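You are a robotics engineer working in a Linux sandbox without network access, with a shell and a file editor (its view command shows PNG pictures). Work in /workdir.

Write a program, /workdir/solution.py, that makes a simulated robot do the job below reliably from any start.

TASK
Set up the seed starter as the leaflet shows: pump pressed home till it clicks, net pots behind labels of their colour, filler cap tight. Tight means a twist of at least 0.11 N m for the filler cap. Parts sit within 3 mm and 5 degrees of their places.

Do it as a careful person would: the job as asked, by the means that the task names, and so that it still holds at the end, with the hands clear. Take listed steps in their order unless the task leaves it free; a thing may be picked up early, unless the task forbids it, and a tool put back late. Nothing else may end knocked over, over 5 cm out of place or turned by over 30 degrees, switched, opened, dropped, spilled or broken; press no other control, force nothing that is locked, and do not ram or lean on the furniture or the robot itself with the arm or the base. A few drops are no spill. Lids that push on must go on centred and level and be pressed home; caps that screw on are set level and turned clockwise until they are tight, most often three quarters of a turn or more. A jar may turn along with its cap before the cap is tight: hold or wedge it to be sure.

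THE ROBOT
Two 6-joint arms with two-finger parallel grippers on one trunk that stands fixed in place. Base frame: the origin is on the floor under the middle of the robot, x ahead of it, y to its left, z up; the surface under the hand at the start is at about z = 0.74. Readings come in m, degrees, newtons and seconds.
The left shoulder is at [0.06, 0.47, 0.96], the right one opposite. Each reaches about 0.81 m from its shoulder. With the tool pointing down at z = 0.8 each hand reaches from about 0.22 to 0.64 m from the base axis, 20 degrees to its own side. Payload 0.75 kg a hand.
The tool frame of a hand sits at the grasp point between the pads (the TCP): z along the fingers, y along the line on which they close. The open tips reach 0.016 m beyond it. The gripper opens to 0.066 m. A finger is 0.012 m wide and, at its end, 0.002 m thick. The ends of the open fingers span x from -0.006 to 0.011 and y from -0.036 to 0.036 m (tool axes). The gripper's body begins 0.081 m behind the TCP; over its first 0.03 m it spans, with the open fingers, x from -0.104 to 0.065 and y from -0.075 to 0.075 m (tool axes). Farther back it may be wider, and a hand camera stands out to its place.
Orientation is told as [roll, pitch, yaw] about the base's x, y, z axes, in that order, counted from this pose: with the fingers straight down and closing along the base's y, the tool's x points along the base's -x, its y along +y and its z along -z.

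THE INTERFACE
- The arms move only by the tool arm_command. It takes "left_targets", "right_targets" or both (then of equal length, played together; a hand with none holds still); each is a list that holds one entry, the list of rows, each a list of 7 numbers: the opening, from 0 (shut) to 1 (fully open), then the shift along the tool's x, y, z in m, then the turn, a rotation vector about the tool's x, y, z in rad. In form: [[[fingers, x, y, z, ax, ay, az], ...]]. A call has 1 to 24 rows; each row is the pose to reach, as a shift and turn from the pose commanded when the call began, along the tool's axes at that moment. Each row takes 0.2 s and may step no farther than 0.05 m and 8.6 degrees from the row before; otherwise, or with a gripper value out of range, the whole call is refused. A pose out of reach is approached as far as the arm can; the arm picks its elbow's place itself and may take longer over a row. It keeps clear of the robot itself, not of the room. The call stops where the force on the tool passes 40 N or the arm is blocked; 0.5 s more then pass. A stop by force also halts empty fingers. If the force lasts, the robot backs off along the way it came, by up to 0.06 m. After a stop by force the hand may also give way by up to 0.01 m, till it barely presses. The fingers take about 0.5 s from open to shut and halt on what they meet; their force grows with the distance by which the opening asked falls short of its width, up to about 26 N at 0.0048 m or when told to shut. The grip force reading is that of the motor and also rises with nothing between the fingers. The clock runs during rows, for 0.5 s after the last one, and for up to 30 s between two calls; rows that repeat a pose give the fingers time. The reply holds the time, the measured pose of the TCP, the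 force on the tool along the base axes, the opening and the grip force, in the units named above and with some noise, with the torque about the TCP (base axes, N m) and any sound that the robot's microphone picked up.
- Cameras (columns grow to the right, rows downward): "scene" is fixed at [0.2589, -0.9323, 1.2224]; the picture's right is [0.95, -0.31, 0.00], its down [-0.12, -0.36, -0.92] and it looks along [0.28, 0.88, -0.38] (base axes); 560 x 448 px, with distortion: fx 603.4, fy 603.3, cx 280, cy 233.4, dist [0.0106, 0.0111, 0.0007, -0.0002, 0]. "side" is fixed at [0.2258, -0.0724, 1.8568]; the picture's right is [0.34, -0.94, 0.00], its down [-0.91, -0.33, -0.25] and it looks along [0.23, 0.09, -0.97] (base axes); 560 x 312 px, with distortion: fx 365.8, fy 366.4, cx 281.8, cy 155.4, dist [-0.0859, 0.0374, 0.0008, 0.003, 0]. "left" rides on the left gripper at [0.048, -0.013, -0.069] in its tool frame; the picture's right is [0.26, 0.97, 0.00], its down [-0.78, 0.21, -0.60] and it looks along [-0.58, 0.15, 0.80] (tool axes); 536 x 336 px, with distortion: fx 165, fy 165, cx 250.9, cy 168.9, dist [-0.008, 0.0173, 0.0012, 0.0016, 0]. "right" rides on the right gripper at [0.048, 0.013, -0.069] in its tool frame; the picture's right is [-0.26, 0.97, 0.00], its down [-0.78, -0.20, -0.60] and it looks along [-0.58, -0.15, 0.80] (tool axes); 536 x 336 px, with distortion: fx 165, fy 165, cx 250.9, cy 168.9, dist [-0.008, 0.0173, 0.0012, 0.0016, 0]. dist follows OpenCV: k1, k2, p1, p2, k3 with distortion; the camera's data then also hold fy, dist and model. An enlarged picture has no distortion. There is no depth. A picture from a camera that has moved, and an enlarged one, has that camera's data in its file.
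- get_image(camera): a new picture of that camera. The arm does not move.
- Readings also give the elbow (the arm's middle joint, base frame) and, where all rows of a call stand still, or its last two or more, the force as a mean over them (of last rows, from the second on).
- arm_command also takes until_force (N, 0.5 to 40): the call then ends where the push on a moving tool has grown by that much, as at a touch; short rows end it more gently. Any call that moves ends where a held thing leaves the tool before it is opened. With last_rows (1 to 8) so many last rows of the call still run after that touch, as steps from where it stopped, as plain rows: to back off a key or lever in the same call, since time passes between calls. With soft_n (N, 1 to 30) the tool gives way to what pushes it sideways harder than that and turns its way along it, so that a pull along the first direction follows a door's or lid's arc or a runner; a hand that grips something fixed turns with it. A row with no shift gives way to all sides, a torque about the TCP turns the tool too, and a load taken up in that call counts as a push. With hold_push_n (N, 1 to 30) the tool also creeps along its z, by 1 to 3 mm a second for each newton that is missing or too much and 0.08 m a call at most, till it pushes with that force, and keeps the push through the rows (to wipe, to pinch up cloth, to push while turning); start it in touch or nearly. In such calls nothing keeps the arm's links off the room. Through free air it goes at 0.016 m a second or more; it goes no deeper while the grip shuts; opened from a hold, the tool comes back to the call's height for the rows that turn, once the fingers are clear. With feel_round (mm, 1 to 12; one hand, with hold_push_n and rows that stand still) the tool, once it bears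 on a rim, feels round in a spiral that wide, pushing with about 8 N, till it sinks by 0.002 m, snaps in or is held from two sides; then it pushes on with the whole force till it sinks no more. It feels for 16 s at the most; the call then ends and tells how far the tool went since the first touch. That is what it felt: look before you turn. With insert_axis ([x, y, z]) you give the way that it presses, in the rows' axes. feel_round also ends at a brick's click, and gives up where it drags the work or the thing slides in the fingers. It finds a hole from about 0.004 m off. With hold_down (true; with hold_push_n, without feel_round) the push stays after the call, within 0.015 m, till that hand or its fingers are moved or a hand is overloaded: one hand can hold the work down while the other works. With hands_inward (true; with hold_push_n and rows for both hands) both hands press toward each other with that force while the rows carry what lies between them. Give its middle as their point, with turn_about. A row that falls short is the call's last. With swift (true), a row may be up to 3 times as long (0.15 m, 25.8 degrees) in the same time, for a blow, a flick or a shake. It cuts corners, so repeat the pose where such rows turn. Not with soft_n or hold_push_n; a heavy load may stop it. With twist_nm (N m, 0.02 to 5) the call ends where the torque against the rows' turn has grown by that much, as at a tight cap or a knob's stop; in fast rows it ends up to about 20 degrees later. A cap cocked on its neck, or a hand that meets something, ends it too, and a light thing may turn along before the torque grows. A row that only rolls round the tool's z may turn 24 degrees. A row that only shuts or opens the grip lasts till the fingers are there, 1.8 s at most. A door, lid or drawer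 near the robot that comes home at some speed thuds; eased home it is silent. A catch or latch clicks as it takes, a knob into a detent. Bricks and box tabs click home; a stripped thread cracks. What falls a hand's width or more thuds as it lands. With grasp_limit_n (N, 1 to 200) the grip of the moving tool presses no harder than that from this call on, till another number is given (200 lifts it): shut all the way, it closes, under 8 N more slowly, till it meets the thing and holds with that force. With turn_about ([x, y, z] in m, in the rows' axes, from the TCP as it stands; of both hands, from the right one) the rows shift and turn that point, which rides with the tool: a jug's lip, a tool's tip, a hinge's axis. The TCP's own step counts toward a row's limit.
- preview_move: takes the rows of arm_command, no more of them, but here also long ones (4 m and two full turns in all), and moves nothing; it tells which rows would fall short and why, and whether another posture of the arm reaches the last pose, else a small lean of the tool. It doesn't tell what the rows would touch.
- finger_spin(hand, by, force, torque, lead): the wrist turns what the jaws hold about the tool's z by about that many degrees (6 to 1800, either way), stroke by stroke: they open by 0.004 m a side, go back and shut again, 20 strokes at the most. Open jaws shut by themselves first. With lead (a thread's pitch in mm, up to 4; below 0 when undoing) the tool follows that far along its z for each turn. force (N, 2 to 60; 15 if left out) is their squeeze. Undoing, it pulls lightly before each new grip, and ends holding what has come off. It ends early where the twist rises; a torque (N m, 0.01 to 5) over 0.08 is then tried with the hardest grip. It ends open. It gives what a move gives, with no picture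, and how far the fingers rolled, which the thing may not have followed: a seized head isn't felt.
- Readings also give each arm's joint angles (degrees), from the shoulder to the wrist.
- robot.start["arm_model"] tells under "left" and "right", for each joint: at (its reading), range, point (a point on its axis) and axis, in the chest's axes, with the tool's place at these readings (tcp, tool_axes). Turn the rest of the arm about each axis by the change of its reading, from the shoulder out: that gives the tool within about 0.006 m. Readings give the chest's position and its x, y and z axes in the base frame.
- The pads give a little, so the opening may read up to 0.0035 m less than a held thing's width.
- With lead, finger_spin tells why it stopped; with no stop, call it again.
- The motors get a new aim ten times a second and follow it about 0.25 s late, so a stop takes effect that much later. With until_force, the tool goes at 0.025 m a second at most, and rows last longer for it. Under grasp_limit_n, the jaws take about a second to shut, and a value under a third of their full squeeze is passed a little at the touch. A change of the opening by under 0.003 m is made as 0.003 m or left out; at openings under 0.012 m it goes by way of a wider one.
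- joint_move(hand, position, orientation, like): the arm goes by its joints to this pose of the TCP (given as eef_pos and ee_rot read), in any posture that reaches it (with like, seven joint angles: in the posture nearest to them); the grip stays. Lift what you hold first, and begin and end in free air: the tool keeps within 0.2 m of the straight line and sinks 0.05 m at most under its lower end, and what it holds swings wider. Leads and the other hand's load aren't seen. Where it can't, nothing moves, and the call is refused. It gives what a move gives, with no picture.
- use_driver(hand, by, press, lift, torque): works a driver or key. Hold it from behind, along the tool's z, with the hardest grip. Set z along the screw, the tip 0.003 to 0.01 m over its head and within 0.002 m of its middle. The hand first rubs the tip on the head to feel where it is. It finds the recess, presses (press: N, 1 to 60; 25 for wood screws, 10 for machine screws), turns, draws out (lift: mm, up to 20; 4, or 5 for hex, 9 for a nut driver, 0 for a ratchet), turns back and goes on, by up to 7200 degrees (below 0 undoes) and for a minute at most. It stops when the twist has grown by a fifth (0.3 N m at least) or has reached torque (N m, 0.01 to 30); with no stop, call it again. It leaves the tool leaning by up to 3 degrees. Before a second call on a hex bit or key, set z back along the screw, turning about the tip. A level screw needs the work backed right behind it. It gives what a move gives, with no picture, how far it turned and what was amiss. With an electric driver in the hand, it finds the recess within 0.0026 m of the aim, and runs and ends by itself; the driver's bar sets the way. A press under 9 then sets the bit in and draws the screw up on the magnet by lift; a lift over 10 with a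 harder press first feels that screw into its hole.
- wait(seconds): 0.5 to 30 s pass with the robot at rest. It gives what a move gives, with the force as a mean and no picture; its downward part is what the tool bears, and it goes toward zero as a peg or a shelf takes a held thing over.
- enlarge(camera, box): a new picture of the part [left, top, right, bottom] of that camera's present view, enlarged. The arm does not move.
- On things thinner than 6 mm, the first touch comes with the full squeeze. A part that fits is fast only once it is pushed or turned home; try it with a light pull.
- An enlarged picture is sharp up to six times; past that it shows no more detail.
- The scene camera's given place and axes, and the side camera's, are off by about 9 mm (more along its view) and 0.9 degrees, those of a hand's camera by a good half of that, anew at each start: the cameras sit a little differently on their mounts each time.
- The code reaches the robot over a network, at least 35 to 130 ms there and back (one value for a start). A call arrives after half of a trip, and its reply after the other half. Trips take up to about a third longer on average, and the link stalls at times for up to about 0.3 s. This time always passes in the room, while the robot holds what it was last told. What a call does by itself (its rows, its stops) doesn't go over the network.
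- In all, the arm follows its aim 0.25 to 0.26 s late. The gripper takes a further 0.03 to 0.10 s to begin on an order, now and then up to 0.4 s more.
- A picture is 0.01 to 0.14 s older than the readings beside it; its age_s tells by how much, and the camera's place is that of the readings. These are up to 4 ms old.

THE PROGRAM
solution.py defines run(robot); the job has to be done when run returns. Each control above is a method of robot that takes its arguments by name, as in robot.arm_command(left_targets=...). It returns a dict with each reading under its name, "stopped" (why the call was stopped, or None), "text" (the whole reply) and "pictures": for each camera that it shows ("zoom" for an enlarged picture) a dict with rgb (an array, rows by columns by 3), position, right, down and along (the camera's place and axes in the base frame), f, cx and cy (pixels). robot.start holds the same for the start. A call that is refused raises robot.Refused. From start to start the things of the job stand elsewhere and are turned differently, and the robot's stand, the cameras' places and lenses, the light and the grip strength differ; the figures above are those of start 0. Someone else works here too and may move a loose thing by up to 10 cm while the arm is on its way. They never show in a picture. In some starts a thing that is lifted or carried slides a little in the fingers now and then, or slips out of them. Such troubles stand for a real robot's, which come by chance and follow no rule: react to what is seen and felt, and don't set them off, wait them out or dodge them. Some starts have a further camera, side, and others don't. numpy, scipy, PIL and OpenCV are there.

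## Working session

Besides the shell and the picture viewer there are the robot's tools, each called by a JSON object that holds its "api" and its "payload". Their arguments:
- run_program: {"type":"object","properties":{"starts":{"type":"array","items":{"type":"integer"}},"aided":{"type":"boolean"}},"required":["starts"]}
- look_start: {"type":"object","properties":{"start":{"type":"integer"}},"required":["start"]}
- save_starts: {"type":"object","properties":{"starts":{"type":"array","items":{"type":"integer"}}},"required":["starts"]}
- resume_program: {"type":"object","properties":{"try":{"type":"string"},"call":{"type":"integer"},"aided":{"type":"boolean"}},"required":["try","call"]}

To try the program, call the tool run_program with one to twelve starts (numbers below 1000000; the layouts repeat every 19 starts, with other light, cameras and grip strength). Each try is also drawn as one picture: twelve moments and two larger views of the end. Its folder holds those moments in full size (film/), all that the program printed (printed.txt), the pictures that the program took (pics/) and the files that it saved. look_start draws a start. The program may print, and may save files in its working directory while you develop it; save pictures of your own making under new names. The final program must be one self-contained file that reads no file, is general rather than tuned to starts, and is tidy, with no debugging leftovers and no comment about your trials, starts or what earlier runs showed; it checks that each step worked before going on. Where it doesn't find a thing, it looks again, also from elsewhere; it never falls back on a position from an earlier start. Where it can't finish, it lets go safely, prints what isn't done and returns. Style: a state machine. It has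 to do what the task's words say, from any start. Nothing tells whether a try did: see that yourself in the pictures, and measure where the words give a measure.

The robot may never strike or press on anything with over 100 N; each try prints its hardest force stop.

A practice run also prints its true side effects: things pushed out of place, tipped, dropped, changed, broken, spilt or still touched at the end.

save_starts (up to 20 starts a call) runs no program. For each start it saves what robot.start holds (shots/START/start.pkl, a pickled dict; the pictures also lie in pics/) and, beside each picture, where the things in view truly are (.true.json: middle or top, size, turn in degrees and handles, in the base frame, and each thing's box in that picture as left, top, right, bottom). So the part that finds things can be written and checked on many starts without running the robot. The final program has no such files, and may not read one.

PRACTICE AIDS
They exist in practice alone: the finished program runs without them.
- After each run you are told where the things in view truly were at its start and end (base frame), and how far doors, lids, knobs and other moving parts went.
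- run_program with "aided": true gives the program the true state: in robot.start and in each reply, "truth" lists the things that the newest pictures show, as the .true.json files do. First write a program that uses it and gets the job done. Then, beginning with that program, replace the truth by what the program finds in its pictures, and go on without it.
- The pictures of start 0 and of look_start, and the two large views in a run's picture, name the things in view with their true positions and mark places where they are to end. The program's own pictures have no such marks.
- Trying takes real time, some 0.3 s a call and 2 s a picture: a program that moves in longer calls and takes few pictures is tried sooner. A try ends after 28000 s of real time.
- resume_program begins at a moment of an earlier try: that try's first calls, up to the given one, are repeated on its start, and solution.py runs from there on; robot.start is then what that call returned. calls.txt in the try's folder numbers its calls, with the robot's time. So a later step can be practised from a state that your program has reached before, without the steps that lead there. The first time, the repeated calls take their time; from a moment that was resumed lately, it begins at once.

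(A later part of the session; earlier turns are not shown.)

```bash
cd /workdir; cat src/m9_planning.py src/ma_looking.py
```

```text
# ------------------------------------------------------------------------------ planning

STANDOFF = 55 * MM
LEAST_ROOM = 1.5 * MM
REGRASP_COST = 9.0
WORK_SPOTS = [(0.38, 0.27), (0.38, -0.27), (0.42, 0.0)]


@dataclass(eq=False)
class Berth:
    """A pose in which a part is picked up or put down.

    The part is free once it has risen by `rise`; the fingers open by `play` on each side.
    `toll` is the cost of leaving the part here for good. Only a berth on the tank has a `gap`,
    which is how far it lies above the part's seat.
    """
    pose: np.ndarray
    rise: float = 25 * MM
    play: float = 8 * MM
    toll: float = np.inf
    gap: float = None
    cost: float = 0.0

    @property
    def snug(self):
        return self.gap is not None

    def opening(self, grip):
        return min(grip.width + 2 * self.play, WIDE_OPEN)


@dataclass(eq=False)
class Move:
    """The next thing to do with a part: an arm picks it up, or puts it down, with the part in this pose."""
    arm: Arm
    grip: Grip
    berth: Berth
    pose: np.ndarray
    cost: float


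def reach_cost(arm, hands):
    """What it costs to hold the hand in each pose, leaving aside what is in its way."""
    return strain(arm.solve(hands)) + 1.2 * (np.pi - lean_of(hands)) ** 2


def access_cost(world, arm, thing, berth, grip, hands):
    """What it costs to reach each pose of the hand, with the ways to it and away from it."""
    ways = [hands @ shift(-UP * STANDOFF * part) for part in (0, 0.3, 0.6, 1)]
    joints = arm.solve(np.array(ways + [shift(UP * berth.rise * part) @ hands for part in (0.5, 1)]))
    cost = reach_cost(arm, hands) - strain(joints[0]).clip(0, 99) + strain(joints).max(0)
    cost[np.ptp(joints, axis=0).max(-1) > 40 * DEG] = np.inf
    usable = np.isfinite(cost)
    if usable.any():
        rooms = world.rooms(arm, joints[:, usable], berth.opening(grip), (thing, *world.arms)).min(1)
        cost[usable] += np.where(rooms > LEAST_ROOM, 5 * np.exp(-rooms / (4 * MM)), np.inf).sum(0)
    return cost


def plan_move(world, thing, berths):
    """The first move of the cheapest way to take a part from the first berth to one where it may stay.

    The way may lead over other berths, to change the grip or the hand. Costs are first reckoned
    without obstacles, and made exact wherever the cheapest way passes. None if there is no way.
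    """
    kind, holder = thing.kind, world.holder(thing)
    grips = kind.grips + ([holder.grasp] if holder else [])
    poses = np.array([berth.pose for berth in berths])[:, None] @ kind.twins
    hands = poses[:, None] @ np.array([grip.pose for grip in grips])[:, None]
    lowest = (hands[..., Z, :3] @ HAND_CORNERS.T).min(-1) + hands[..., Z, 3]
    extra = np.array([[berth.cost + (grip.cost if grip.fits or not berth.snug else np.inf) for grip in grips]
                      for berth in berths])[..., None]
    costs = np.stack([np.where(lowest > TABLE_TOP, reach_cost(arm, hands) + extra, np.inf) for arm in world.arms], 1)
    exact = np.zeros(costs.shape[:3], bool)
    if holder:
        costs[0], exact[0] = np.inf, True
        costs[0, world.arms.index(holder), -1] = 0
    while True:
        total, way = cheapest_way(costs.min(-1), np.array([berth.toll for berth in berths]), bool(holder))
        if not np.isfinite(total):
            return None
        unchecked = [step for step in way if not exact[step]]
        if not unchecked:
            berth, arm, grip = step = way[1 if holder else 0]
            return Move(world.arms[arm], grips[grip], berths[berth], poses[berth, costs[step].argmin()], total)
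        for berth, arm, grip in unchecked:
            exact[berth, arm, grip] = True
            costs[berth, arm, grip] = extra[berth, grip] + access_cost(
                world, world.arms[arm], thing, berths[berth], grips[grip], hands[berth, grip])


def cheapest_way(costs, tolls, held):
    """The least total cost over up to four carries, and the (berth, arm, grip) of each pick and put."""
    puts = costs.reshape(len(costs), -1).copy()
    picks = costs.copy()
    picks[1:, :, -1] += np.inf if held else 0
    picks, puts[0] = picks.reshape(puts.shape), np.inf
    reached, ways = np.r_[0, np.full(len(costs) - 1, np.inf)], [[]] * len(costs)
    best = np.inf, []
    for _ in range(4):
        lifted = reached[:, None] + picks
        source, carried = lifted.argmin(0), lifted.min(0) + puts
        ways = [ways[source[hold]] + [(source[hold], hold), (berth, hold)] for berth, hold in enumerate(carried.argmin(1))]
        reached = carried.min(1)
        if (reached + tolls).min() < best[0]:
            best = (reached + tolls).min(), ways[(reached + tolls).argmin()]
        reached = reached + REGRASP_COST
    return best[0], [(berth, *divmod(hold, costs.shape[2])) for berth, hold in best[1]]


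def free_berths(world, thing, keep_clear=(), toll=np.inf):
    """Level places with room around them where a part can be put down, for each way in which it can rest."""
    kind, floor = thing.kind, CELLS[::2, ::2] + (MAT_TOP + 6 * MM) * UP
    obstacles = world.obstacles((thing, TABLE, world.mat, *world.arms)) + list(keep_clear)
    room = np.min([obstacle.distance(floor) for obstacle in obstacles], 0) * world.table[::2, ::2]
    spots = floor[6:-20:4, 40:-40:4].reshape(-1, 3)
    spots[:, Z] = world.ground(spots)
    berths = []
    for rest in kind.rests:
        turns = full_turn(12) if abs(rest[Z, Z]) < 0.9 else full_turn(12)[:12 // kind.symmetry if kind.symmetry else 1]
        for pose in about(Z, turns) @ rest:
            poses = shift(spots) @ pose
            cells = np.round((apply(poses, kind.points) - floor[0, 0])[..., :2] / (2 * CELL)).astype(int)
            clear = room[tuple(np.moveaxis(cells.clip(0, np.subtract(room.shape, 1)), -1, 0))].min(1)
            costs = np.where((clear > 10 * MM) & world.rests_level(kind, poses, 6 * MM), 5 * np.exp(-clear / 0.015), np.inf)
            for home in WORK_SPOTS:
                ranks = costs + 10 * length(spots[:, :2] - home)
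                for _ in range(1 if len(turns) > 6 else 3):
                    best = ranks.argmin()
                    if np.isfinite(ranks[best]):
                        berths.append(Berth(poses[best], toll=toll + 4 * (rest[Z, Z] < 0.9), cost=costs[best]))
                    ranks[length(spots - spots[best]) < 50 * MM] = np.inf
    return berths


def tank_goal(world, tank):
    """Where both hands reach the tank from above: level, in the middle and square to the robot."""
    across = np.c_[CELLS[:, 0, X], np.zeros((len(CELLS), 2))]
    edge = across[np.argmax(world.over_mat(across) > 0), X]
    x = min(0.31, edge - 82 * MM) if edge > 0.365 else max(0.31, edge + 72 * MM)
    return planar(x, 0, world.ground(np.array([x, 0, 0])), np.copysign(np.pi / 2, yaw_of(tank.pose)))


def plan_tank_way(world, tank):
    """Poses along which the tank can slide to its goal, and the parts that stand in the way; or None."""
    goal = tank_goal(world, tank)
    outline = np.vstack([section(125, 64, 10, 10), block_points([block(120, 60, 0, 10, 10)], 15 * MM)])
    obstacles = world.obstacles((tank, *tank.riders, TABLE, world.mat, *world.arms))
    loose = np.array([obstacle in world.things and obstacle.kind is not POST for obstacle in obstacles])
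    progress = np.linspace(0, 1, 41)
    best, least = None, np.inf
    for bend, aside, begin, span in grid([0, -0.03, 0.03, -0.06, 0.06], [0, -0.015, 0.015], [0.1, 0.25, 0.45], [0.3, 0.5]):
        places = tank.pose[:3, 3] + np.outer(progress, goal[:3, 3] + [0, aside, 0] - tank.pose[:3, 3])
        places[:, Y] += bend * np.sin(np.pi * progress)
        yaws = yaw_of(tank.pose) + wrap(yaw_of(goal) - yaw_of(tank.pose)) * np.clip((progress - begin) / span, 0, 1)
        way = planar(places[:, X], places[:, Y], world.ground(places), yaws)
        rooms = np.array([obstacle.distance(apply(way, outline)).min(1) for obstacle in obstacles])
        grazed = rooms.min(1) < np.minimum(18 * MM, rooms[:, 0] - 3 * MM)
        cost = (np.where(grazed, np.where(loose, 1, np.inf), 0.3 * np.exp(-rooms.min(1) / 0.02)).sum()
                + 10 * abs(bend) + 25 * abs(aside) + 0.3 * begin - 0.2 * span)
        if cost < least:
            best, least = (way, [obstacle for obstacle, hit in zip(obstacles, grazed) if hit]), cost
    return best


def plan_pull(world, tank, way):
    """The arm and grip that take the tank farthest along its way, and the number of poses that they reach."""
    options, berth = [], Berth(tank.pose, rise=0.0)
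    for arm in world.arms:
        for grip in TANK.grips:
            hands = way @ grip.pose
            first = access_cost(world, arm, tank, berth, grip, hands[:1])[0]
            if np.isfinite(first):
                joints = arm.solve(hands)
                costs = np.maximum(reach_cost(arm, hands), strain(arm.solve(hands @ shift(-UP * STANDOFF))))
                fine = (costs < 6) & (world.room(arm, joints, grip.width, (tank, *tank.riders, *world.arms)) > 8 * MM)
                fine[1:] &= np.abs(np.diff(joints, axis=0)).max(1) < 15 * DEG
                count = np.append(fine, False).argmin()
                if count > 4:
                    cost = first + costs[:count].mean() + grip.cost + 15 * (1 - count / len(way)) + 4 * (count < len(way))
                    options.append((Move(arm, grip, berth, tank.pose, cost), count))
    return min(options, key=lambda option: option[0].cost, default=None)
# ------------------------------------------------------------------------------- looking

REST_POSTURE = np.array([0, -25, 105, 0, 85, 0]) * DEG
CORNERS = np.array([(1, 1), (-1, -1), (1, -1), (-1, 1)])
SURVEY_POINTS = [(0.28, 0.36), (0.41, 0.36), (0.54, 0.36), (0.67, 0.36), (0.67, 0.1), (0.54, 0.1), (0.41, 0.1), (0.28, 0.1)]


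def give_way(world, arm):
    """Takes the other arm to its rest, so that this one has the table to itself."""
    for other in world.arms:
        if other is not arm and np.abs(other.joints - REST_POSTURE).max() > 10 * DEG:
            world.travel(other, REST_POSTURE)


def nearest_arm(world, point):
    return min(world.arms, key=lambda arm: length(arm.shoulder[:3, 3] - point) + bool(arm.held))


def look_at(world, arm, point, distances, field, earlier=(), toward=UP, weight=1.0):
    """A picture of a point, from about a given direction and unlike earlier ones; None if there is no way."""
    give_way(world, arm)
    joints, ways = viewpoints(arm, point, distances)
    cost = strain(joints) + weight * np.arccos(np.clip(ways @ toward, -1, 1))
    unlike = [length(joints - view.joints) for view in earlier if view.arm is arm]
    cost += -2 * np.minimum(np.min(unlike, 0), 1.5) if unlike else 0.3 * journey(arm, joints)
    return snap(arm, point, field) if visit(world, arm, joints, cost) else None


def survey(world, toward=UP):
    """Overlapping pictures of the whole table."""
    views = []
    for arm in world.arms:
        give_way(world, arm)
        for x, y in SURVEY_POINTS:
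            point = np.array([x, np.copysign(y, arm.shoulder[Y, 3]), TABLE_TOP])
            joints, ways = viewpoints(arm, point, [0.33, 0.38])
            cost = (strain(joints) + 4 * np.arccos(np.clip(ways @ toward, -1, 1)) + 0.5 * journey(arm, joints)
                    + 4 * arm.camera(joints)[:, X, X] ** 2)
            if visit(world, arm, joints, cost):
                views.append(snap(arm, point, 0.3))
    return views


def sight(world, view, thing, covariance, radius=0.0, pose=None):
    """The best fit of a part within a radius of where it is expected."""
    tracer = Tracer(view, thing.kind.mesh, world.others(thing))
    expected = inverse(view.pose) @ (thing.pose if pose is None else pose)
    starts = [expected] + [tracer.search(expected, radius * part) for part in (0.4, 1.0) if radius]
    return max((tracer.fit(start, expected, covariance) for start in starts), key=lambda sighting: sighting.merit)


def credible(sighting, kind):
    return sighting.match > 0.5 and sighting.share > 0.2 and tint(sighting, kind) > 0.35


def sight_in_all(world, views, thing, pose, covariance, radius, least=0.5):
    """A part's pose from several pictures in turn; None unless most of them show it."""
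    shown = 0
    for view in views:
        drift = spread(pose, apply(pose, thing.kind.mesh.centre), 0.5 * MM, 0.5 * MM, 0.2 * DEG, 0.2 * DEG)
        sighting = sight(world, view, thing, covariance + drift, 2 * MM if shown else radius, pose)
        if credible(sighting, thing.kind) and sighting.match > least:
            pose, shown = sighting.pose, shown + 1
            covariance = np.linalg.inv(np.linalg.inv(covariance + drift) + 0.5 * sighting.information)
    return pose if shown > len(views) / 2 else None


def close_up(arm, thing):
    return snap(arm, thing.centre, 2 * thing.kind.mesh.radius + 30 * MM)


def measure_grasp(world, arm, closely=False):
    """Finds in pictures how the part sits in the fingers; tells whether it was seen there."""
    thing = arm.held
    views = [close_up(arm, thing)]
    if closely and thing.kind.mesh.radius > 50 * MM:
        views.append(snap(arm, thing.pose[:3, 3] + 10 * MM * UP, 70 * MM))
    for looseness, swings in ((1.0, [0]), (3.0, [0, 15, -15, 30, -30, 50, -50, 70, -70, 90, -90])):
        play = np.array([2 * MM * looseness, 0.6 * MM, 2 * MM * looseness, 1.2 * DEG, 3 * DEG * looseness, 1.2 * DEG])
        holds = about(Y, np.array(swings) * DEG) @ arm.hold
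        spreads = [transport(hold) @ np.diag(play ** 2) @ transport(hold).T for hold in holds]
        sightings = [sight(world, views[0], thing, covariance, 5 * MM * looseness, arm.hand() @ hold)
                     for hold, covariance in zip(holds, spreads)]
        best = int(np.argmax([sighting.merit for sighting in sightings]))
        if credible(sightings[best], thing.kind):
            pose = sight_in_all(world, views, thing, sightings[best].pose, spreads[best], 0) if views[1:] else None
            thing.pose = sightings[best].pose if pose is None else pose
            arm.grasp = replace(arm.grasp, pose=inverse(thing.pose) @ arm.hand())
            return True
    return False


def look_around(world, point, count, field):
    """Pictures of a point from several sides."""
    views = []
    for _ in range(count):
        view = look_at(world, nearest_arm(world, point), point, [0.9 * field + 0.06, 1.1 * field + 0.08], field, views, weight=3.0)
        views += [view] if view else []
    return views


def hunt(world, kind, near, tank):
    """Looks for a part that is not among the known ones: about a point, on the tank, then all over the table."""
    views = [] if near is None else look_around(world, np.r_[near[:2], MAT_TOP], 2, 0.28)
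    found = Chart(world, views).find(kind, 1)
    if not found and near is not None:
        for aside in 0.07 * CORNERS:
            views += look_around(world, np.r_[near[:2] + aside, MAT_TOP], 1, 0.28)
        found = Chart(world, views).find(kind, 1)
    for toward in UP, unit(UP - [0.5, 0, 0]):
        if not found:
            views += survey(world, toward)
            found = Chart(world, views).find(kind, 1)
        if not found:
            bearers = [tank, *tank.riders]
            found = Chart(world, look_around(world, tank.centre, 4, 0.22), bearers).find(kind, 1, bearers)
    return found[0] if found else None


def label_votes(view, tank, occluders):
    """For each label along the tank's x axis, the share of its area that shows each pot colour."""
    votes = []
    for place in (-1, 0, 1):
        points = apply(tank.pose, grid(place * HOLE_PITCH + np.arange(-18, 19, 3), [-64.5], np.arange(20, 43, 2)) * MM)
        hidden = [thing.kind.mesh.hides(apply(inverse(thing.pose), view.pose[:3, 3]), apply(inverse(thing.pose), points))
                  for thing in occluders]
        pixels = view.pixels(apply(inverse(view.pose), points))[None]
        votes.append([(sample(view.shows([colour]) * view.clear, pixels)[0] * ~np.any(hidden, 0)).mean()
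                      for colour in POT_COLOURS])
    return np.array(votes)
```

```bash
cd /workdir; cat src/mb_handling.py src/m6_views.py
```

```text
# ------------------------------------------------------------------------------ handling

CREEP = 2.5 * MM
SLIDE_FORCE = 5.0
# Readings of the wrist, in N m; they include about 0.06 of its own friction.
TWIST_FELT, TWIST_TIGHT = 0.13, 0.28


def raised(pose, height):
    return shift(UP * height) @ pose


def backed(hand, distance):
    return hand @ shift(-UP * distance)


def move_freely(arm, hand, step=0.012):
    if arm.go(hand, step):
        raise Trouble(f"the {arm.side} hand was stopped: {arm.reply['stopped']}")


def hover(world, arm, hand, opening):
    """Brings the open hand to where it begins its approach to a pose."""
    give_way(world, arm)
    arm.opening = opening
    world.travel(arm, arm.solve(backed(hand, STANDOFF)))


def close_on(arm, hand, grip, squeeze):
    """Approaches a pose along the fingers and shuts them there."""
    move_freely(arm, backed(hand, 0.55 * STANDOFF))
    arm.settle(backed(hand, 0.55 * STANDOFF), 1.5 * MM)
    move_freely(arm, hand, 2 * CREEP)
    if length(arm.hand()[:3, 3] - hand[:3, 3]) > 6 * MM:
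        raise Trouble("the fingers met something on their way to a grip")
    arm.settle(hand, 1.2 * MM, tries=2)
    shut_on(arm, grip, squeeze)


def shut_on(arm, grip, squeeze):
    arm.grip(0, squeeze)
    for _ in range(4):
        if arm.width > grip.width + 2 * MM:
            arm.pause()
    if not -6 * MM < arm.width - grip.width < 4 * MM:
        raise Trouble(f"the fingers shut to {arm.width / MM:.0f} mm instead of {grip.width / MM:.0f}")


def let_go(arm, opening):
    """Takes the tension out of the arm, opens the fingers and draws them back."""
    arm.relax()
    arm.held = None
    arm.grip(opening)
    move_freely(arm, backed(arm.hand(), 0.3 * STANDOFF), 2 * CREEP)
    move_freely(arm, backed(arm.hand(), 0.7 * STANDOFF))


def withdraw(world, arm):
    """Gets a hand clear after a failed step: upward with what it holds, or backward with open fingers."""
    if arm.held and abs(arm.width - arm.grasp.width) > 8 * MM:
        arm.held = None
    if not arm.held and arm.opening == 0:
        arm.relax()
        arm.grip(arm.width + 6 * MM)
    for _ in range(4):
        if world.room(arm, arm.joints, ignore=[other for other in world.arms]) > 25 * MM:
            return
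        ways = [raised(arm.hand(), 20 * MM), backed(arm.hand(), 20 * MM)]
        ways = [way for way in ways[::1 if arm.held else -1] if np.isfinite(strain(arm.solve(way)))]
        if not ways or arm.go(ways[0], 2 * CREEP):
            return


def slide(arm, hands):
    """Drags what the hand holds along a row of poses, leaning into the friction, and closes in on the last."""
    ways = unit(np.diff(hands[:, :3, 3], axis=0) * [1, 1, 0])
    if arm.follow(arm.solve(hands[1:]), np.c_[SLIDE_FORCE * ways, 0 * ways]):
        raise Trouble(f"the tank does not slide: {arm.reply['stopped']}")
    lead = np.zeros(6)
    for _ in range(3):
        miss = arm.solve(hands[-1]) - arm.joints
        if length(hands[-1, :2, 3] - arm.hand()[:2, 3]) < 6 * MM and np.abs(miss).max() < 3 * DEG:
            return
        lead = np.clip(lead + 0.7 * miss, -5 * DEG, 5 * DEG)
        push = SLIDE_FORCE * unit((hands[-1, :3, 3] - arm.hand()[:3, 3]) * [1, 1, 0])
        if arm.follow(np.linspace(arm.joints, arm.joints + miss + lead, 5)[1:], np.r_[push, 0, 0, 0]):
            return


class Fitter:
    """Moves the part in a hand about its seat; heights and offsets are counted from there."""

    def __init__(self, world, arm, seat):
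        self.world, self.arm, self.seat = world, arm, seat

    def hand(self, height, offset=(0.0, 0.0), tilt=np.eye(4)):
        return self.seat @ shift([*offset, height]) @ tilt @ self.arm.grasp.pose

    @property
    def place(self):
        """Where the part's foot is."""
        return (inverse(self.seat) @ self.arm.hand() @ self.arm.hold)[:3, 3]

    def poise(self, height, offset=(0.0, 0.0), tilt=np.eye(4), within=0.7 * MM):
        move_freely(self.arm, self.hand(height, offset, tilt), 3 * CREEP)
        self.arm.settle(self.hand(height, offset, tilt), within, self.arm.hold[:3, 3])

    def push(self, down, sideways=(0.0, 0.0)):
        """The wrench at the fingertips for a force at the part's foot."""
        force = self.seat[:3, :3] @ [*sideways, -down]
        return np.r_[force, np.cross(self.arm.hand()[:3, :3] @ self.arm.hold[:3, 3], force)]

    def lower(self, height, offset=(0.0, 0.0), tilt=np.eye(4), force=0.0, sideways=(0.0, 0.0), step=CREEP):
        """Lowers the part toward a height, pushing as told, and tells at what height it stays."""
        self.arm.go(self.hand(height, offset, tilt), step, push=self.push(force, sideways), rest=1)
        return self.place[Z]

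    def enter_straight(self, mouth, offset=(0.0, 0.0)):
        """Tells whether the part goes into its seat when it is lowered with an offset."""
        self.poise(mouth + 4 * MM, offset)
        return self.lower(mouth - 7 * MM, offset) < mouth - 3 * MM

    def enter_by_corner(self, mouth, half, dip, corner, over):
        """Dips one corner of a square end into its seat, slides it against both walls and rights the part.

        `over` tells that the part has the hole and goes over its seat.
        """
        pivot, slope = np.r_[corner * half, 0], corner * dip / (2 * half)
        tilts = shift(pivot) @ rigid(np.outer([1, 0.5, 0], [0, 0, 0, -slope[Y], slope[X], 0])) @ shift(-pivot)
        clear = corner * (2 * MM if over else -2 * MM)
        if not np.isfinite(strain(self.arm.solve(self.hand(mouth + 4 * MM, clear, tilts[0])))):
            return False
        self.poise(mouth + 4 * MM, clear, tilts[0])
        corner_height = self.lower(mouth - dip - MM, clear, tilts[0], force=1.0) - dip
        for tilt in tilts:
            self.lower(min(corner_height, mouth - dip + MM) - 2 * MM, -clear * (2.0 if over else 0.5), tilt, 1.5,
                       -np.sign(clear) * (1.0 if over else 1.5), step=MM)
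        return self.lower(max(mouth - 9 * MM, -MM), force=2.0) < mouth - 4.5 * MM


OFFSETS = np.array([(0, 0), (1, 0), (-0.5, 0.87), (-0.5, -0.87), (0.5, 0.87), (-1, 0), (0.5, -0.87)])
SQUARE_ENDS = {DECK: (94.5, 23.5, 4.5), POST: (11, 7, 2.2), HOOD: (8, 5, 1.9)}


def set_down(fitter):
    fitter.poise(8 * MM, within=2 * MM)
    fitter.lower(-0.5 * MM)


def insert(fitter, slot, gap):
    """Finds the way into the seat, and lowers the part until it rests there or is within a gap of it."""
    if slot.kind in SQUARE_ENDS:
        *half, dip = np.array(SQUARE_ENDS[slot.kind]) * MM
        entered = any(fitter.enter_by_corner(slot.mouth, np.array(half), dip, corner, slot.kind is HOOD)
                      for corner in CORNERS)
    else:
        entered = any(fitter.enter_straight(slot.mouth, offset) for offset in OFFSETS * 1.8 * MM)
    if not entered:
        raise Trouble(f"the {slot.kind.name} does not go in")
    if slot.kind is not CAP:
        fitter.lower(gap - 0.5 * MM, step=1.6 * CREEP)
    if slot.kind in SQUARE_ENDS and not gap:
        fitter.lower(-MM, force=12.0)


def press_home(fitter):
    """Presses harder and harder until the catch is heard."""
    for force in range(4, 45, 4):
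        if fitter.arm.heard("snap"):
            fitter.lower(-MM, force=force)
            return
        fitter.lower(-MM, force=force)
    raise Trouble("the pump did not click")


def free_stroke(fitter, height, opening):
    """The longest clockwise sweep about the seat, in steps of 2 degrees, that the wrist and its surroundings allow."""
    turns = about(Z, -np.arange(-360, 361, 2) * DEG)
    joints = fitter.arm.solve(fitter.hand(height, tilt=turns))
    fine = (strain(joints) < 6) & (fitter.world.room(fitter.arm, joints, opening) > 2.5 * MM)
    fine[1:] &= np.abs(np.diff(joints, axis=0)).max(1) < 15 * DEG
    runs = np.split(np.arange(len(fine)), np.flatnonzero(~fine))
    return turns[max((run[fine[run]] for run in runs), key=len)[:100]]


def screw_on(fitter):
    """Turns the cap that sits on the neck, stroke by stroke, until it resists well beyond the twist that is asked for."""
    arm, turned, twists = fitter.arm, 0, [0.0]
    opening, height = arm.grasp.width + 5 * MM, fitter.place[Z]
    arm.grasp = replace(CAP.grips[0])
    while turned < 1200:
        height = np.clip(height, MM, 5 * MM)
        turns = free_stroke(fitter, height, opening)
        if len(turns) < 15:
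            raise Trouble("there is no room to turn the cap")
        arm.relax()
        arm.grip(opening)
        arm.follow(joint_path(arm, [arm.joints, arm.solve(fitter.hand(height, tilt=turns[0]))])[1:])
        arm.settle(fitter.hand(height, tilt=turns[0]))
        shut_on(arm, arm.grasp, CAP.squeeze)
        index = 0
        while index < len(turns) - 1:
            stride = min(4 if twists[-1] < TWIST_FELT else 1, len(turns) - 1 - index)
            index, turned = index + stride, turned + 2 * stride
            arm.go(fitter.hand(fitter.place[Z], tilt=turns[index]), push=fitter.push(3.0), rest=1)
            twists.append(arm.twist)
            if min(twists[-2:]) > TWIST_TIGHT or np.mean(twists[-12:]) > 0.8 * TWIST_TIGHT:
                return
        height = fitter.place[Z]
    raise Trouble("the cap does not get tight")
# ------------------------------------------------------------------------------ pictures

GAZE = np.arctan(0.56)
# Each colour's log(red / green) and log(blue / green) under white light, and how far they scatter.
COLOURS = {"mat": (-0.19, -0.21, 0.04), "wood": (0.17, -0.31, 0.04), "pale": (0.0, -0.01, 0.085),
           "brown": (0.17, -0.13, 0.04), "blue": (-0.48, 0.56, 0.17), "green": (-0.69, -0.76, 0.2),
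           "purple": (0.44, 0.79, 0.2), "orange": (0.55, -0.95, 0.22)}


class View:
    """An enlarged picture from a hand camera, with the arm's state when it was taken."""

    def __init__(self, arm, picture):
        self.arm, self.joints, self.width = arm, arm.joints, arm.width
        self.rgb, self.focal = picture["rgb"], picture["f"]
        self.centre = np.array([picture["cx"], picture["cy"]]) - 0.5
        self.fields = {}

    @property
    def pose(self):
        return self.arm.camera(self.joints)

    def pixels(self, seen):
        """Where points of the camera's frame fall in the picture."""
        return seen[..., :2] / np.maximum(seen[..., 2:], 5 * MM) * self.focal + self.centre

    def homography(self, height):
        """The map from the cells over the table, at a height, to the picture."""
        camera = inverse(self.pose)
        plane = np.c_[camera[:3, Y] * CELL, camera[:3, X] * CELL, apply(camera, CELLS[0, 0] + height * UP)]
        return np.array([[self.focal, 0, self.centre[0]], [0, self.focal, self.centre[1]], [0, 0, 1]]) @ plane

    def paint(self, mask, mesh, seen, value):
        """Fills in the silhouette of a mesh whose pose in the camera's frame is given."""
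        quads = apply(seen, mesh.quads[mesh.facing(inverse(seen)[:3, 3])])
        for quad in np.clip(self.pixels(quads[quads[..., Z].max(1) > 5 * MM]), -9000, 9000):
            cv2.fillConvexPoly(mask, np.round(quad).astype(np.int32), value)
        return mask

    def blurred(self, blur):
        return cv2.GaussianBlur(self.rgb.astype(np.float32), (0, 0), blur)

    @cached_property
    def image(self):
        return self.blurred(0.8)

    @cached_property
    def clear(self):
        """1 where the picture is not covered by the fingers, else 0."""
        mask = np.zeros(self.rgb.shape[:2], np.uint8)
        mask[3:-3, 3:-3] = 1
        self.paint(mask, finger_mesh(self.width, 1.3), inverse(self.arm.mount()), 0)
        return cv2.erode(mask, np.ones((3, 3))).astype(np.float32)

    def chroma(self):
        level = np.log(self.blurred(1.3) + 4)
        return level[..., ::2] - level[..., 1:2]

    @cached_property
    def colours(self):
        """The index of each pixel's colour."""
        red, blue = np.moveaxis(self.chroma() - np.float32(self.arm.colour_cast), -1, 0)
        return np.argmin([((red - r) ** 2 + (blue - b) ** 2) / (2 * scatter ** 2) + np.float32(2 * np.log(scatter))
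                          for r, b, scatter in COLOURS.values()], 0).astype(np.uint8)

    def shows(self, names):
        return np.float32([name in names for name in COLOURS])[self.colours]

    def orientation(self, blur):
        """The way of the edges at each pixel, as a vector of twice their angle that is shorter for faint ones."""
        blur = 0.8 * 1.5 ** max(0, round(np.log(blur / 0.8) / np.log(1.5)))
        if blur not in self.fields:
            image = self.blurred(blur)
            across, down = (cv2.Sobel(image, cv2.CV_32F, *way) / 8 for way in ((1, 0), (0, 1)))
            xx, yy, xy = (np.einsum("ijk,ijk->ij", a, b) for a, b in ((across, across), (down, down), (across, down)))
            self.fields = {blur: np.dstack([xx - yy, 2 * xy]) / (xx + yy + 14 / blur ** 2)[..., None]}
        return self.fields[blur]


def sample(image, pixels):
    """The image's values at an array of pixels with two leading axes."""
    return cv2.remap(image, pixels.astype(np.float32), None, cv2.INTER_LINEAR)


def colour_cast(views):
    """The shift of chroma that best brings the two commonest colours, mat and wood, to their own."""
    chroma = np.vstack([view.chroma()[::4, ::4][view.clear[::4, ::4] > 0] for view in views])
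    counts = cv2.GaussianBlur(np.histogram2d(*chroma.T, 200, [(-1, 1)] * 2)[0], (0, 0), 2)
    casts = grid(*[np.arange(-40, 41)] * 2)
    mat, wood = (counts[tuple((casts + np.round(np.multiply(COLOURS[name][:2], 100)).astype(int) + 100).T)]
                 for name in ("mat", "wood"))
    return (casts[np.argmax(mat * wood)] + 0.5) / 100


def snap(arm, point, field):
    """A picture around a point, high enough to show a field of that size there."""
    if arm.restless:
        arm.pause()
    size, focal, centre = arm.lens
    seen = apply(inverse(arm.camera()), point)
    depth = max(seen[Z], 0.02)
    half = size / 2 * np.clip(field * focal / depth / size[1], 1 / 6, 0.75)
    middle = np.clip(seen[:2] / depth * focal + centre, half, size - half)
    box = np.round(np.r_[middle - half, middle + half]).astype(int).tolist()
    return View(arm, arm.robot.enlarge(camera=arm.side, box=box)["pictures"]["zoom"])


def viewpoints(arm, point, distances):
    """Joint angles from which the camera has a point clear of the fingers, and the ways from it to the camera."""
    distance, bearing, slant, roll = grid(distances, full_turn(16), np.array([8, 20, 32, 44, 56]) * DEG,
                                          full_turn(16)).T
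    frames = shift(point) @ about(Z, bearing) @ about(Y, slant) @ about(Z, roll) @ shift(np.outer(distance, UP))
    joints = arm.solve(frames @ about(X, np.pi - GAZE) @ inverse(arm.mount()))
    usable = strain(joints) < 3
    return joints[usable], frames[usable, :3, Z]


def visit(world, arm, joints, cost, margin=25 * MM):
    """Moves to the cheapest of the given postures that has room and a way to it; tells whether there was one."""
    order = np.argsort(cost)
    for first in range(0, min(len(order), 240), 24):
        batch = joints[order[first:first + 24]]
        for goal in batch[world.room(arm, batch) > margin][:3]:
            if world.route(arm, goal) is not None:
                world.travel(arm, goal)
                return True
    return False


def journey(arm, joints):
    """A cost for the length of the way to each posture."""
    return length((joints - arm.joints) * [1.5, 1.5, 1, 0.6, 0.6, 0.4])
```

```bash
cd /workdir; cat src/m7_fitting.py src/m8_finding.py
```

```text
# ------------------------------------------------------------ fitting shapes to pictures

@dataclass(eq=False)
class Sighting:
    """A shape's pose in the camera's frame and how sharply the edges fix it.

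    `match` tells how well the outline runs along edges, `share` how much of it is in sight,
    and `merit` how much of the picture it explains.
    """
    view: View
    seen: np.ndarray
    information: np.ndarray
    match: float = 0.0
    share: float = 0.0
    merit: float = -np.inf

    @property
    def pose(self):
        return self.view.pose @ self.seen


def spread(pose, pivot, level, height, lean, yaw):
    """The covariance, in its own frame, of a pose that is uncertain by so much about a pivot in the world."""
    into = transport(shift(-pivot) @ pose)
    return into @ np.diag(np.square([level, level, height, lean, lean, yaw])) @ into.T


class Tracer:
    """Lays the outline of a mesh over the edges of a picture; poses are in the camera's frame."""

    def __init__(self, view, mesh, occluders=(), masked=True):
        self.view, self.mesh = view, mesh
        self.occluders = [(thing.kind.mesh, inverse(thing.pose) @ view.pose) for thing in occluders]
        self.clear = view.clear if masked else np.pad(np.ones(np.subtract(view.rgb.shape[:2], 6), np.float32), 3)

    def scale(self, seen):
        """Pixels per metre at the mesh."""
        return self.view.focal / max(apply(seen, self.mesh.centre)[Z], 0.04)

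    def outline(self, seen, count):
        """About that many points of the mesh's outline, their directions in the picture, and which are in sight."""
        spacing = max(2.0, 7 * self.mesh.radius * self.scale(seen) / count) / self.view.focal
        points, normals = self.mesh.outline(inverse(seen)[:3, 3], spacing)
        in_sight = np.ones(len(points), bool)
        for mesh, camera in self.occluders:
            in_sight &= ~mesh.hides(camera[:3, 3], apply(camera @ seen, points))
        return points, unit((normals @ seen[:3, :3].T)[:, :2]), in_sight

    def scan(self, seen, offsets, blur, count=70):
        """For each offset, how well the outline runs along edges and what share of it is in sight."""
        points, across, in_sight = self.outline(seen, count)
        if in_sight.sum() < 4:
            return np.zeros((2, len(offsets)))
        pixels = self.view.pixels(apply(seen, points[in_sight]).astype(np.float32) + np.float32(offsets)[:, None])
        x, y = across[in_sight].T
        field, clear = sample(self.view.orientation(blur), pixels), sample(self.clear, pixels)
        along = (field[..., 0] * (x * x - y * y) + field[..., 1] * 2 * x * y) * clear
        return along.sum(1) / (clear.sum(1) + 2), clear.sum(1) / len(points)

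    def search(self, seen, radius, depths=(0.0,)):
        """The pose shifted across the line of sight, by up to a radius, and along it to where it matches best."""
        step = max(radius / 9, 1.5 / self.scale(seen))
        sideways = np.arange(-9, 10) * step
        x, y, depth = grid(*[sideways[np.abs(sideways) <= radius]] * 2, depths).T
        offsets = np.c_[x, y, 0 * x] + np.outer(depth, unit(apply(seen, self.mesh.centre)))
        match, share = self.scan(seen, offsets, 0.8 * step * self.scale(seen), 120)
        return shift(offsets[np.argmax(match * np.sqrt(share) - 0.06 * (x * x + y * y) / radius ** 2)]) @ seen

    def edges(self, seen, reach):
        """For points of the outline, the likeliest edge within so many pixels, and how distinct it is."""
        points, across, in_sight = self.outline(seen, 220)
        pixels = self.view.pixels(apply(seen, points))
        if len(points):
            in_sight &= sample(self.clear, pixels[None])[0] > 0.9
        points, across, pixels = points[in_sight], across[in_sight], pixels[in_sight]
        if len(points) < 8:
            return None
        steps = np.arange(-reach - 1.5, reach + 1.6, 0.5)
        profile = sample(self.view.image, pixels[:, None] + across[:, None] * steps[:, None])
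        slope, steps = length(profile[:, 2:] - profile[:, :-2]), steps[2:-2]
        before, here, after = slope[:, :-2], slope[:, 1:-1], slope[:, 2:]
        merit = ((here >= before) & (here > after)) * here ** 0.7 * np.exp(-0.7 * (steps / reach) ** 2)
        pick = np.arange(len(points)), merit.argmax(1)
        bend = np.minimum((before - 2 * here + after)[pick], -1e-6)
        offset = steps[pick[1]] + np.clip(0.25 * (before - after)[pick] / bend, -0.5, 0.5)
        return points, across, pixels + across * offset[:, None], np.clip(here[pick] / 8 - 0.25, 0, 1) * merit.any(1)

    def fit(self, seen, expected, covariance, reaches=(7, 5, 3, 2, 2)):
        """Refines a pose by the edges near its outline, weighed against where the mesh is expected."""
        stiffness, information = np.linalg.inv(covariance), np.zeros((6, 6))
        for reach in reaches:
            found = self.edges(seen, reach)
            if found is None:
                return Sighting(self.view, seen, 0 * information)
            points, across, targets, weights = found
            noise = max(reach / 2.5, 0.7)
            for _ in range(3):
                ahead = apply(seen, points)
                miss = ((self.view.pixels(ahead) - targets) * across).sum(1)
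                rate = np.c_[across, -(across * ahead[:, :2]).sum(1) / ahead[:, Z]] * self.view.focal / ahead[:, 2:]
                slopes = np.c_[rate @ seen[:3, :3], np.cross(points, rate @ seen[:3, :3])]
                trust = weights / (1 + (miss / noise) ** 2) ** 2 * min(1, 90 / len(points)) / noise
                information = slopes.T @ (slopes * trust[:, None])
                pull = slopes.T @ (trust * miss) + stiffness @ motion_of(inverse(expected) @ seen)
                seen = seen @ rigid(-np.linalg.solve(information + stiffness, pull))
        (match,), (share,) = self.scan(seen, np.zeros((1, 3)), 0.8, 220)
        return Sighting(self.view, seen, information, match, share, (match - 0.5) * len(points))


class Calibration:
    """Finds the errors of both arms, and the tank's pose, from sightings of the tank and of the fingers."""

    ERROR_SPREAD = np.r_[np.array([0.7, 0.7, 0.7, 2.5, 2.5, 2.5]) * DEG, np.array([4, 4, 9]) * MM, [0.5 * DEG] * 3,
                         np.array([7, 7, 4]) * MM]
    CAMERA_NOISE = np.diag(np.repeat([0.35 * MM, 0.1 * DEG], 3) ** 2)

    def __init__(self, arms):
        self.arms, self.stations, self.sightings = arms, [], []

    def new_station(self, pose, lean=0.1 * DEG, height=0.3 * MM):
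        """The tank has come to stand somewhere else."""
        self.stations.append([pose, np.array([0.05, 0.05, height, lean, lean, 0.5]), np.zeros(6)])

    @property
    def tank(self):
        return self.stations[-1][0] @ rigid(self.stations[-1][2])

    def add(self, sighting, of_tank=True):
        noise = transport(sighting.seen) @ self.CAMERA_NOISE @ transport(sighting.seen).T * (1 if of_tank else 0.3)
        covariance = np.linalg.inv(sighting.information + np.diag(np.repeat([100.0, 1.0], 3))) + noise
        self.sightings.append((sighting.view.arm, sighting.view.joints, len(self.stations) - 1 if of_tank else None,
                               inverse(sighting.seen), np.linalg.cholesky(np.linalg.inv(covariance))))
        self.solve()

    def misses(self, unknowns):
        """How far each sighting lies from what the unknowns predict, in units of its noise."""
        rows = []
        for arm, joints, station, unseen, weights in self.sightings:
            errors = unknowns[:, 15 * self.arms.index(arm):][:, :15]
            seen = inverse(arm.mount(errors))
            if station is not None:
                tank = self.stations[station][0] @ rigid(unknowns[:, 30 + 6 * station:][:, :6])
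                seen = seen @ inverse(arm.hand(joints, errors)) @ tank
            rows.append(motion_of(unseen @ seen) @ weights)
        return np.stack(rows, 1)

    def solve(self):
        unknowns = np.concatenate([arm.errors for arm in self.arms] + [station[2] for station in self.stations])
        scale = np.concatenate([self.ERROR_SPREAD] * 2 + [station[1] for station in self.stations])
        for tolerance in (1e6, 60.0, 25.0, 25.0):
            misses = self.misses(np.vstack([unknowns, unknowns + np.diag(scale) * 1e-4]))
            trust = (1 + (misses[0] ** 2).sum(1, keepdims=True) / tolerance) ** -0.5
            slopes = ((misses[1:] - misses[0]) * trust * 1e4).reshape(len(scale), -1)
            pull = slopes @ (misses[0] * trust).ravel() + unknowns / scale
            unknowns = unknowns - scale * np.linalg.solve(slopes @ slopes.T + np.eye(len(scale)), pull)
        self.residuals = length(misses[0])
        for index, arm in enumerate(self.arms):
            arm.errors = unknowns[15 * index:][:15]
        for station, motion in zip(self.stations, unknowns[30:].reshape(-1, 6)):
            station[2] = motion


def sight_fingers(view):
    """Where the camera sees its own fingers."""
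    tracer = Tracer(view, finger_mesh(view.width), masked=False)
    expected = inverse(view.arm.mount())
    covariance = transport(expected) @ np.diag(Calibration.ERROR_SPREAD[6:12] ** 2) @ transport(expected).T
    starts = [tracer.search(shift(UP * depth) @ expected, 7 * MM) for depth in np.arange(-20, 21, 4) * MM]
    return max((tracer.fit(start, expected, covariance) for start in starts), key=lambda sighting: sighting.match)
# ------------------------------------------------------------------------- finding parts

class Chart:
    """What a set of views shows on level slices over the table, apart from things that are known."""

    def __init__(self, world, views, but=()):
        self.world, self.views = world, views
        self.unexplained = [view.clear * cv2.warpPerspective(np.float32(world.table), view.homography(TABLE_TOP),
                                                             view.clear.shape[::-1]) for view in views]
        self.explain([thing for thing in world.things if thing not in but])

    def explain(self, things):
        for view, unexplained in zip(self.views, self.unexplained):
            camera = inverse(view.pose)
            for thing in things:
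                view.paint(unexplained, thing.kind.mesh, camera @ thing.pose, 0)

    def share(self, colours, *heights):
        """For each cell of the slices at some heights, the share of the views that see one of the colours there."""
        votes = np.zeros(CELLS.shape[:2] + (2,), np.float32)
        for view, unexplained in zip(self.views, self.unexplained):
            ballot = np.dstack([view.shows(colours) * unexplained, unexplained])
            for height in heights:
                votes += cv2.warpPerspective(ballot, np.linalg.inv(view.homography(height)), CELLS.shape[1::-1])
        return votes[..., 0] / (votes[..., 1] + 0.15 * len(heights) ** 2)

    def patches(self, colours, height, area):
        """The cells of each patch of the colours that is larger than an area."""
        mask = cv2.morphologyEx(np.uint8(self.share(colours, height) > 0.6), cv2.MORPH_OPEN, np.ones((5, 5)))
        labels = cv2.connectedComponents(mask)[1]
        return [CELLS[labels == label] for label in np.flatnonzero(np.bincount(labels.ravel()) * CELL ** 2 > area) if label]

    def guesses(self, kind, count):
        """For the places where the colours best suit a kind, the poses in which it might rest there."""
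        if not self.views:
            return
        poses, scores = [], []
        for rest in kind.rests:
            height = apply(rest, kind.mesh.centre)[Z]
            slices = TABLE_TOP + 5 * MM + height * np.array([1.0] if height < 40 * MM else [0.6, 1.1, 1.6])
            likeness = self.share(kind.colours, *slices)
            if len(kind.colours) > 1:
                likeness *= cv2.dilate(self.share(kind.colours[:1], *slices), np.ones((17, 17)))
            span = np.arange(-int(kind.mesh.radius / CELL) - 6, int(kind.mesh.radius / CELL) + 7) * CELL
            for pose in about(Z, kind.yaws(rest)) @ rest:
                distance = Obstacle(kind.solids, pose).distance(grid(span, span, [height])).reshape(len(span), -1)
                inside, around = distance < 0, (distance > 5 * MM) & (distance < 12 * MM)
                poses.append(pose)
                scores.append(cv2.filter2D(likeness, -1, inside / inside.sum() - 0.6 * around / around.sum(),
                                           borderType=cv2.BORDER_CONSTANT))
        best = np.max(scores, 0) * self.world.table
        for _ in range(count):
            row, column = np.unravel_index(best.argmax(), best.shape)
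            if best[row, column] < 0.22:
                return
            near = np.s_[max(row - 5, 0):row + 6, max(column - 5, 0):column + 6]
            places = [CELLS[near].reshape(-1, 3)[score[near].argmax()] for score in scores]
            floor = (0.88 if kind.mesh.radius > 0.08 else 0.4) * best[row, column]
            yield [self.world.settled(kind, shift(place + MAT_TOP * UP) @ pose)
                   for place, pose, score in zip(places, poses, scores) if score[near].max() > floor]
            best[length(CELLS - CELLS[row, column]) < max(22 * MM, 0.5 * kind.mesh.radius)] = 0

    def best_views(self, kind, pose):
        """The views that show a part in this pose, the one that shows it best first."""
        points = apply(pose, kind.points[::len(kind.points) // 40 + 1])
        worth = []
        for view, unexplained in zip(self.views, self.unexplained):
            seen = apply(inverse(view.pose), points)
            middle = unit(seen.mean(0))
            share = sample(unexplained, view.pixels(seen)[None]).mean()
            worth.append(share ** 3 * np.sqrt(view.focal / length(seen).mean() * max(middle[Z], 0)) * (share > 0.35))
        return [self.views[index] for index in np.argsort(worth)[::-1] if worth[index] > 0]

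    def confirm(self, kind, poses, radius=9 * MM):
        """Tries poses near one place against the edges; gives the best one's sightings in up to three views."""
        views = self.best_views(kind, poses[0])[:3]
        if not views:
            return []
        tracers = [Tracer(view, kind.mesh, self.world.things) for view in views]
        step = radius / 4.5
        offsets = grid(*[np.arange(-4, 5) * step] * 2, [0.0])
        camera, ranked = inverse(views[0].pose), []
        for pose in poses:
            match, share = tracers[0].scan(camera @ pose, offsets @ camera[:3, :3].T,
                                           0.8 * step * tracers[0].scale(camera @ pose))
            ranked.append((np.max(match * np.sqrt(share)), shift(offsets[np.argmax(match * np.sqrt(share))]) @ pose))
        ranked.sort(key=lambda entry: -entry[0])
        finalists = {}
        for _, pose in ranked:
            finalists.setdefault(round(pose[2, 2], 1), []).append(pose)
        return max((self.refine(kind, tracers, pose) for same_rest in finalists.values() for pose in same_rest[:2]),
                   key=lambda sightings: sum(max(sighting.merit, -20) for sighting in sightings))

    def refine(self, kind, tracers, pose):
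        """Fits a resting part to one view after the other."""
        covariance, sightings = resting_spread(self.world, kind, pose), []
        for tracer in tracers:
            expected = inverse(tracer.view.pose) @ pose
            drift = spread(pose, apply(pose, kind.mesh.centre), MM, MM, 0.3 * DEG, 0.3 * DEG) * bool(sightings)
            sightings.append(tracer.fit(expected, expected, covariance + drift, (5, 3, 2, 2)))
            pose = sightings[-1].pose if sightings[-1].match > 0.5 else pose
            covariance = np.linalg.inv(np.linalg.inv(covariance + drift) + sightings[-1].information * 0.5)
        return sightings

    def guesses_on(self, kind, bearers):
        """For places all over the first of the bearers, the poses in which a part might rest on them."""
        for place in apply(bearers[0].pose, grid(np.arange(-110, 111, 22), np.arange(-55, 56, 22), [0.0]) * MM):
            heights = np.unique(self.world.ground(place + grid(*[[-0.008, 0.008]] * 2, [0.0]), bearers).round(3))
            for height in heights:
                yield [planar(*place[:2], height, yaw) @ rest for rest in kind.rests for yaw in kind.yaws(rest)]

    def find(self, kind, count, bearers=()):
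        """Up to that many parts of a kind that are not yet known, the surest first; on the bearers, if any are given."""
        candidates, least = [], 0.62 if bearers else 0.45
        for poses in self.guesses_on(kind, bearers) if bearers else self.guesses(kind, 2 * count + 3):
            sightings = self.confirm(kind, poses, 13 * MM if bearers else 9 * MM)
            if sightings and sightings[0].match > 0.5 and sightings[0].share > 0.5 and tint(sightings[0], kind) > 0.4:
                match = np.average([each.match for each in sightings], weights=[each.share ** 2 for each in sightings])
                candidates.append((match, [each.pose for each in sightings if each.match > 0.5][-1]))
        found = []
        for match, pose in sorted(candidates, key=lambda candidate: -candidate[0]):
            thing = Thing(kind, pose)
            if match > least and all(other.distance(thing.points).min() > -5 * MM
                                    and length(other.centre - thing.centre) > 15 * MM
                                    for other in self.world.things + found):
                found.append(thing)
        return found[:count]


def tint(sighting, kind):
    """The share of a sighted part that has the colours of its kind."""
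    view = sighting.view
    mask = view.paint(np.zeros_like(view.clear), kind.mesh, sighting.seen, 1) * view.clear
    return (view.shows(kind.colours) * mask).sum() / (mask.sum() + 1)


def resting_spread(world, kind, pose):
    """How uncertain the pose of a part is that rests about there; across the mat's edge it may lean."""
    centre = apply(pose, kind.mesh.centre)
    if world.mat is None:
        return spread(pose, centre, 15 * MM, 12 * MM, 3 * DEG, 8 * DEG)
    if world.rests_level(kind, pose) and apply(pose, kind.points)[:, Z].min() < MAT_TOP + 4 * MM:
        return spread(pose, centre, 6 * MM, 0.7 * MM, 0.8 * DEG, 10 * DEG)
    return spread(pose, centre, 6 * MM, 4 * MM, 5 * DEG, 10 * DEG)


def find_mat(chart):
    """The mat as an obstacle, or None if what is seen of it is too small."""
    patches = chart.patches(["mat"], MAT_TOP, 0.004)
    if not patches:
        return None
    (x, y), sides, angle = cv2.minAreaRect(np.float32(np.vstack(patches)[:, :2] / MM))
    if min(sides) < 250 or max(sides) < 650:
        return None
    return Obstacle([block(sides[0] / 2, sides[1] / 2, 0, 700, MAT_TOP / MM)], planar(x * MM, y * MM, 0, angle * DEG))


def find_leaflet(chart, mat):
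    """The leaflet behind the mat, as a leaning wall to keep clear of."""
    behind, middle = apply(mat.pose, block_points(mat.solids, 0.1))[:, X].max(), mat.pose[Y, 3]
    patches = [cells for cells in chart.patches(["pale"], TABLE_TOP, 0.0015)
               if cells[:, X].max() > CELLS[-3, 0, X] and abs(cells[:, Y].mean() - middle) < 0.35]
    cells = np.vstack(patches or [grid([behind + 20 * MM], [middle - 0.3, middle + 0.3], [0.0])])
    cells = cells[cells[:, X] > behind + 15 * MM]
    right, left = np.percentile(cells[:, Y], [2, 98])
    foot = shift([cells[:, X].min(), (left + right) / 2, TABLE_TOP])
    return Obstacle([block(100, max((left - right) / 2 / MM, 210) + 10, 0, 0, 330, 100)], foot @ about(Y, 12 * DEG))


def find_table(chart, leaflet):
    """The cells of the table on which a part may stand."""
    cells = np.vstack(chart.patches(["wood", "mat"], TABLE_TOP, 0.01))
    table = np.zeros(CELLS.shape[:2], np.uint8)
    cv2.fillConvexPoly(table, cv2.convexHull(np.int32(np.round((cells - CELLS[0, 0]) / CELL))[:, 1::-1].copy()), 1)
    return (cv2.erode(table, np.ones((11, 11))) > 0) & (leaflet.distance(CELLS + TABLE_TOP * UP) > 2 * MM)


def sight_tank(view, pose, occluders, sure):
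    """Fits the tank near a pose, trying wider and wider unless sure of it; None if it is not there."""
    tracer, camera = Tracer(view, TANK.mesh, occluders), inverse(view.pose)
    covariance = spread(pose, view.pose[:3, 3], 0.02, 0.02, 3 * DEG, 8 * DEG)
    for radius, turns in [(6 * MM, [0]), (25 * MM, [0, -6, 6])] + [(50 * MM, range(-24, 25, 6))] * (not sure):
        starts = [tracer.search(camera @ pose @ about(Z, turn * DEG), radius, np.linspace(-0.4, 0.4, 3) * radius)
                  for turn in turns]
        starts.sort(key=lambda start: -tracer.scan(start, np.zeros((1, 3)), 4.0, 150)[0][0])
        best = max((tracer.fit(tracer.search(start, radius / 3, np.linspace(-0.3, 0.3, 5) * radius), start, covariance,
                               (12, 8, 5, 3, 2, 2)) for start in starts[:3]), key=lambda sighting: sighting.merit)
        if best.match > 0.8 and best.share > 0.3:
            return best
    return None
```

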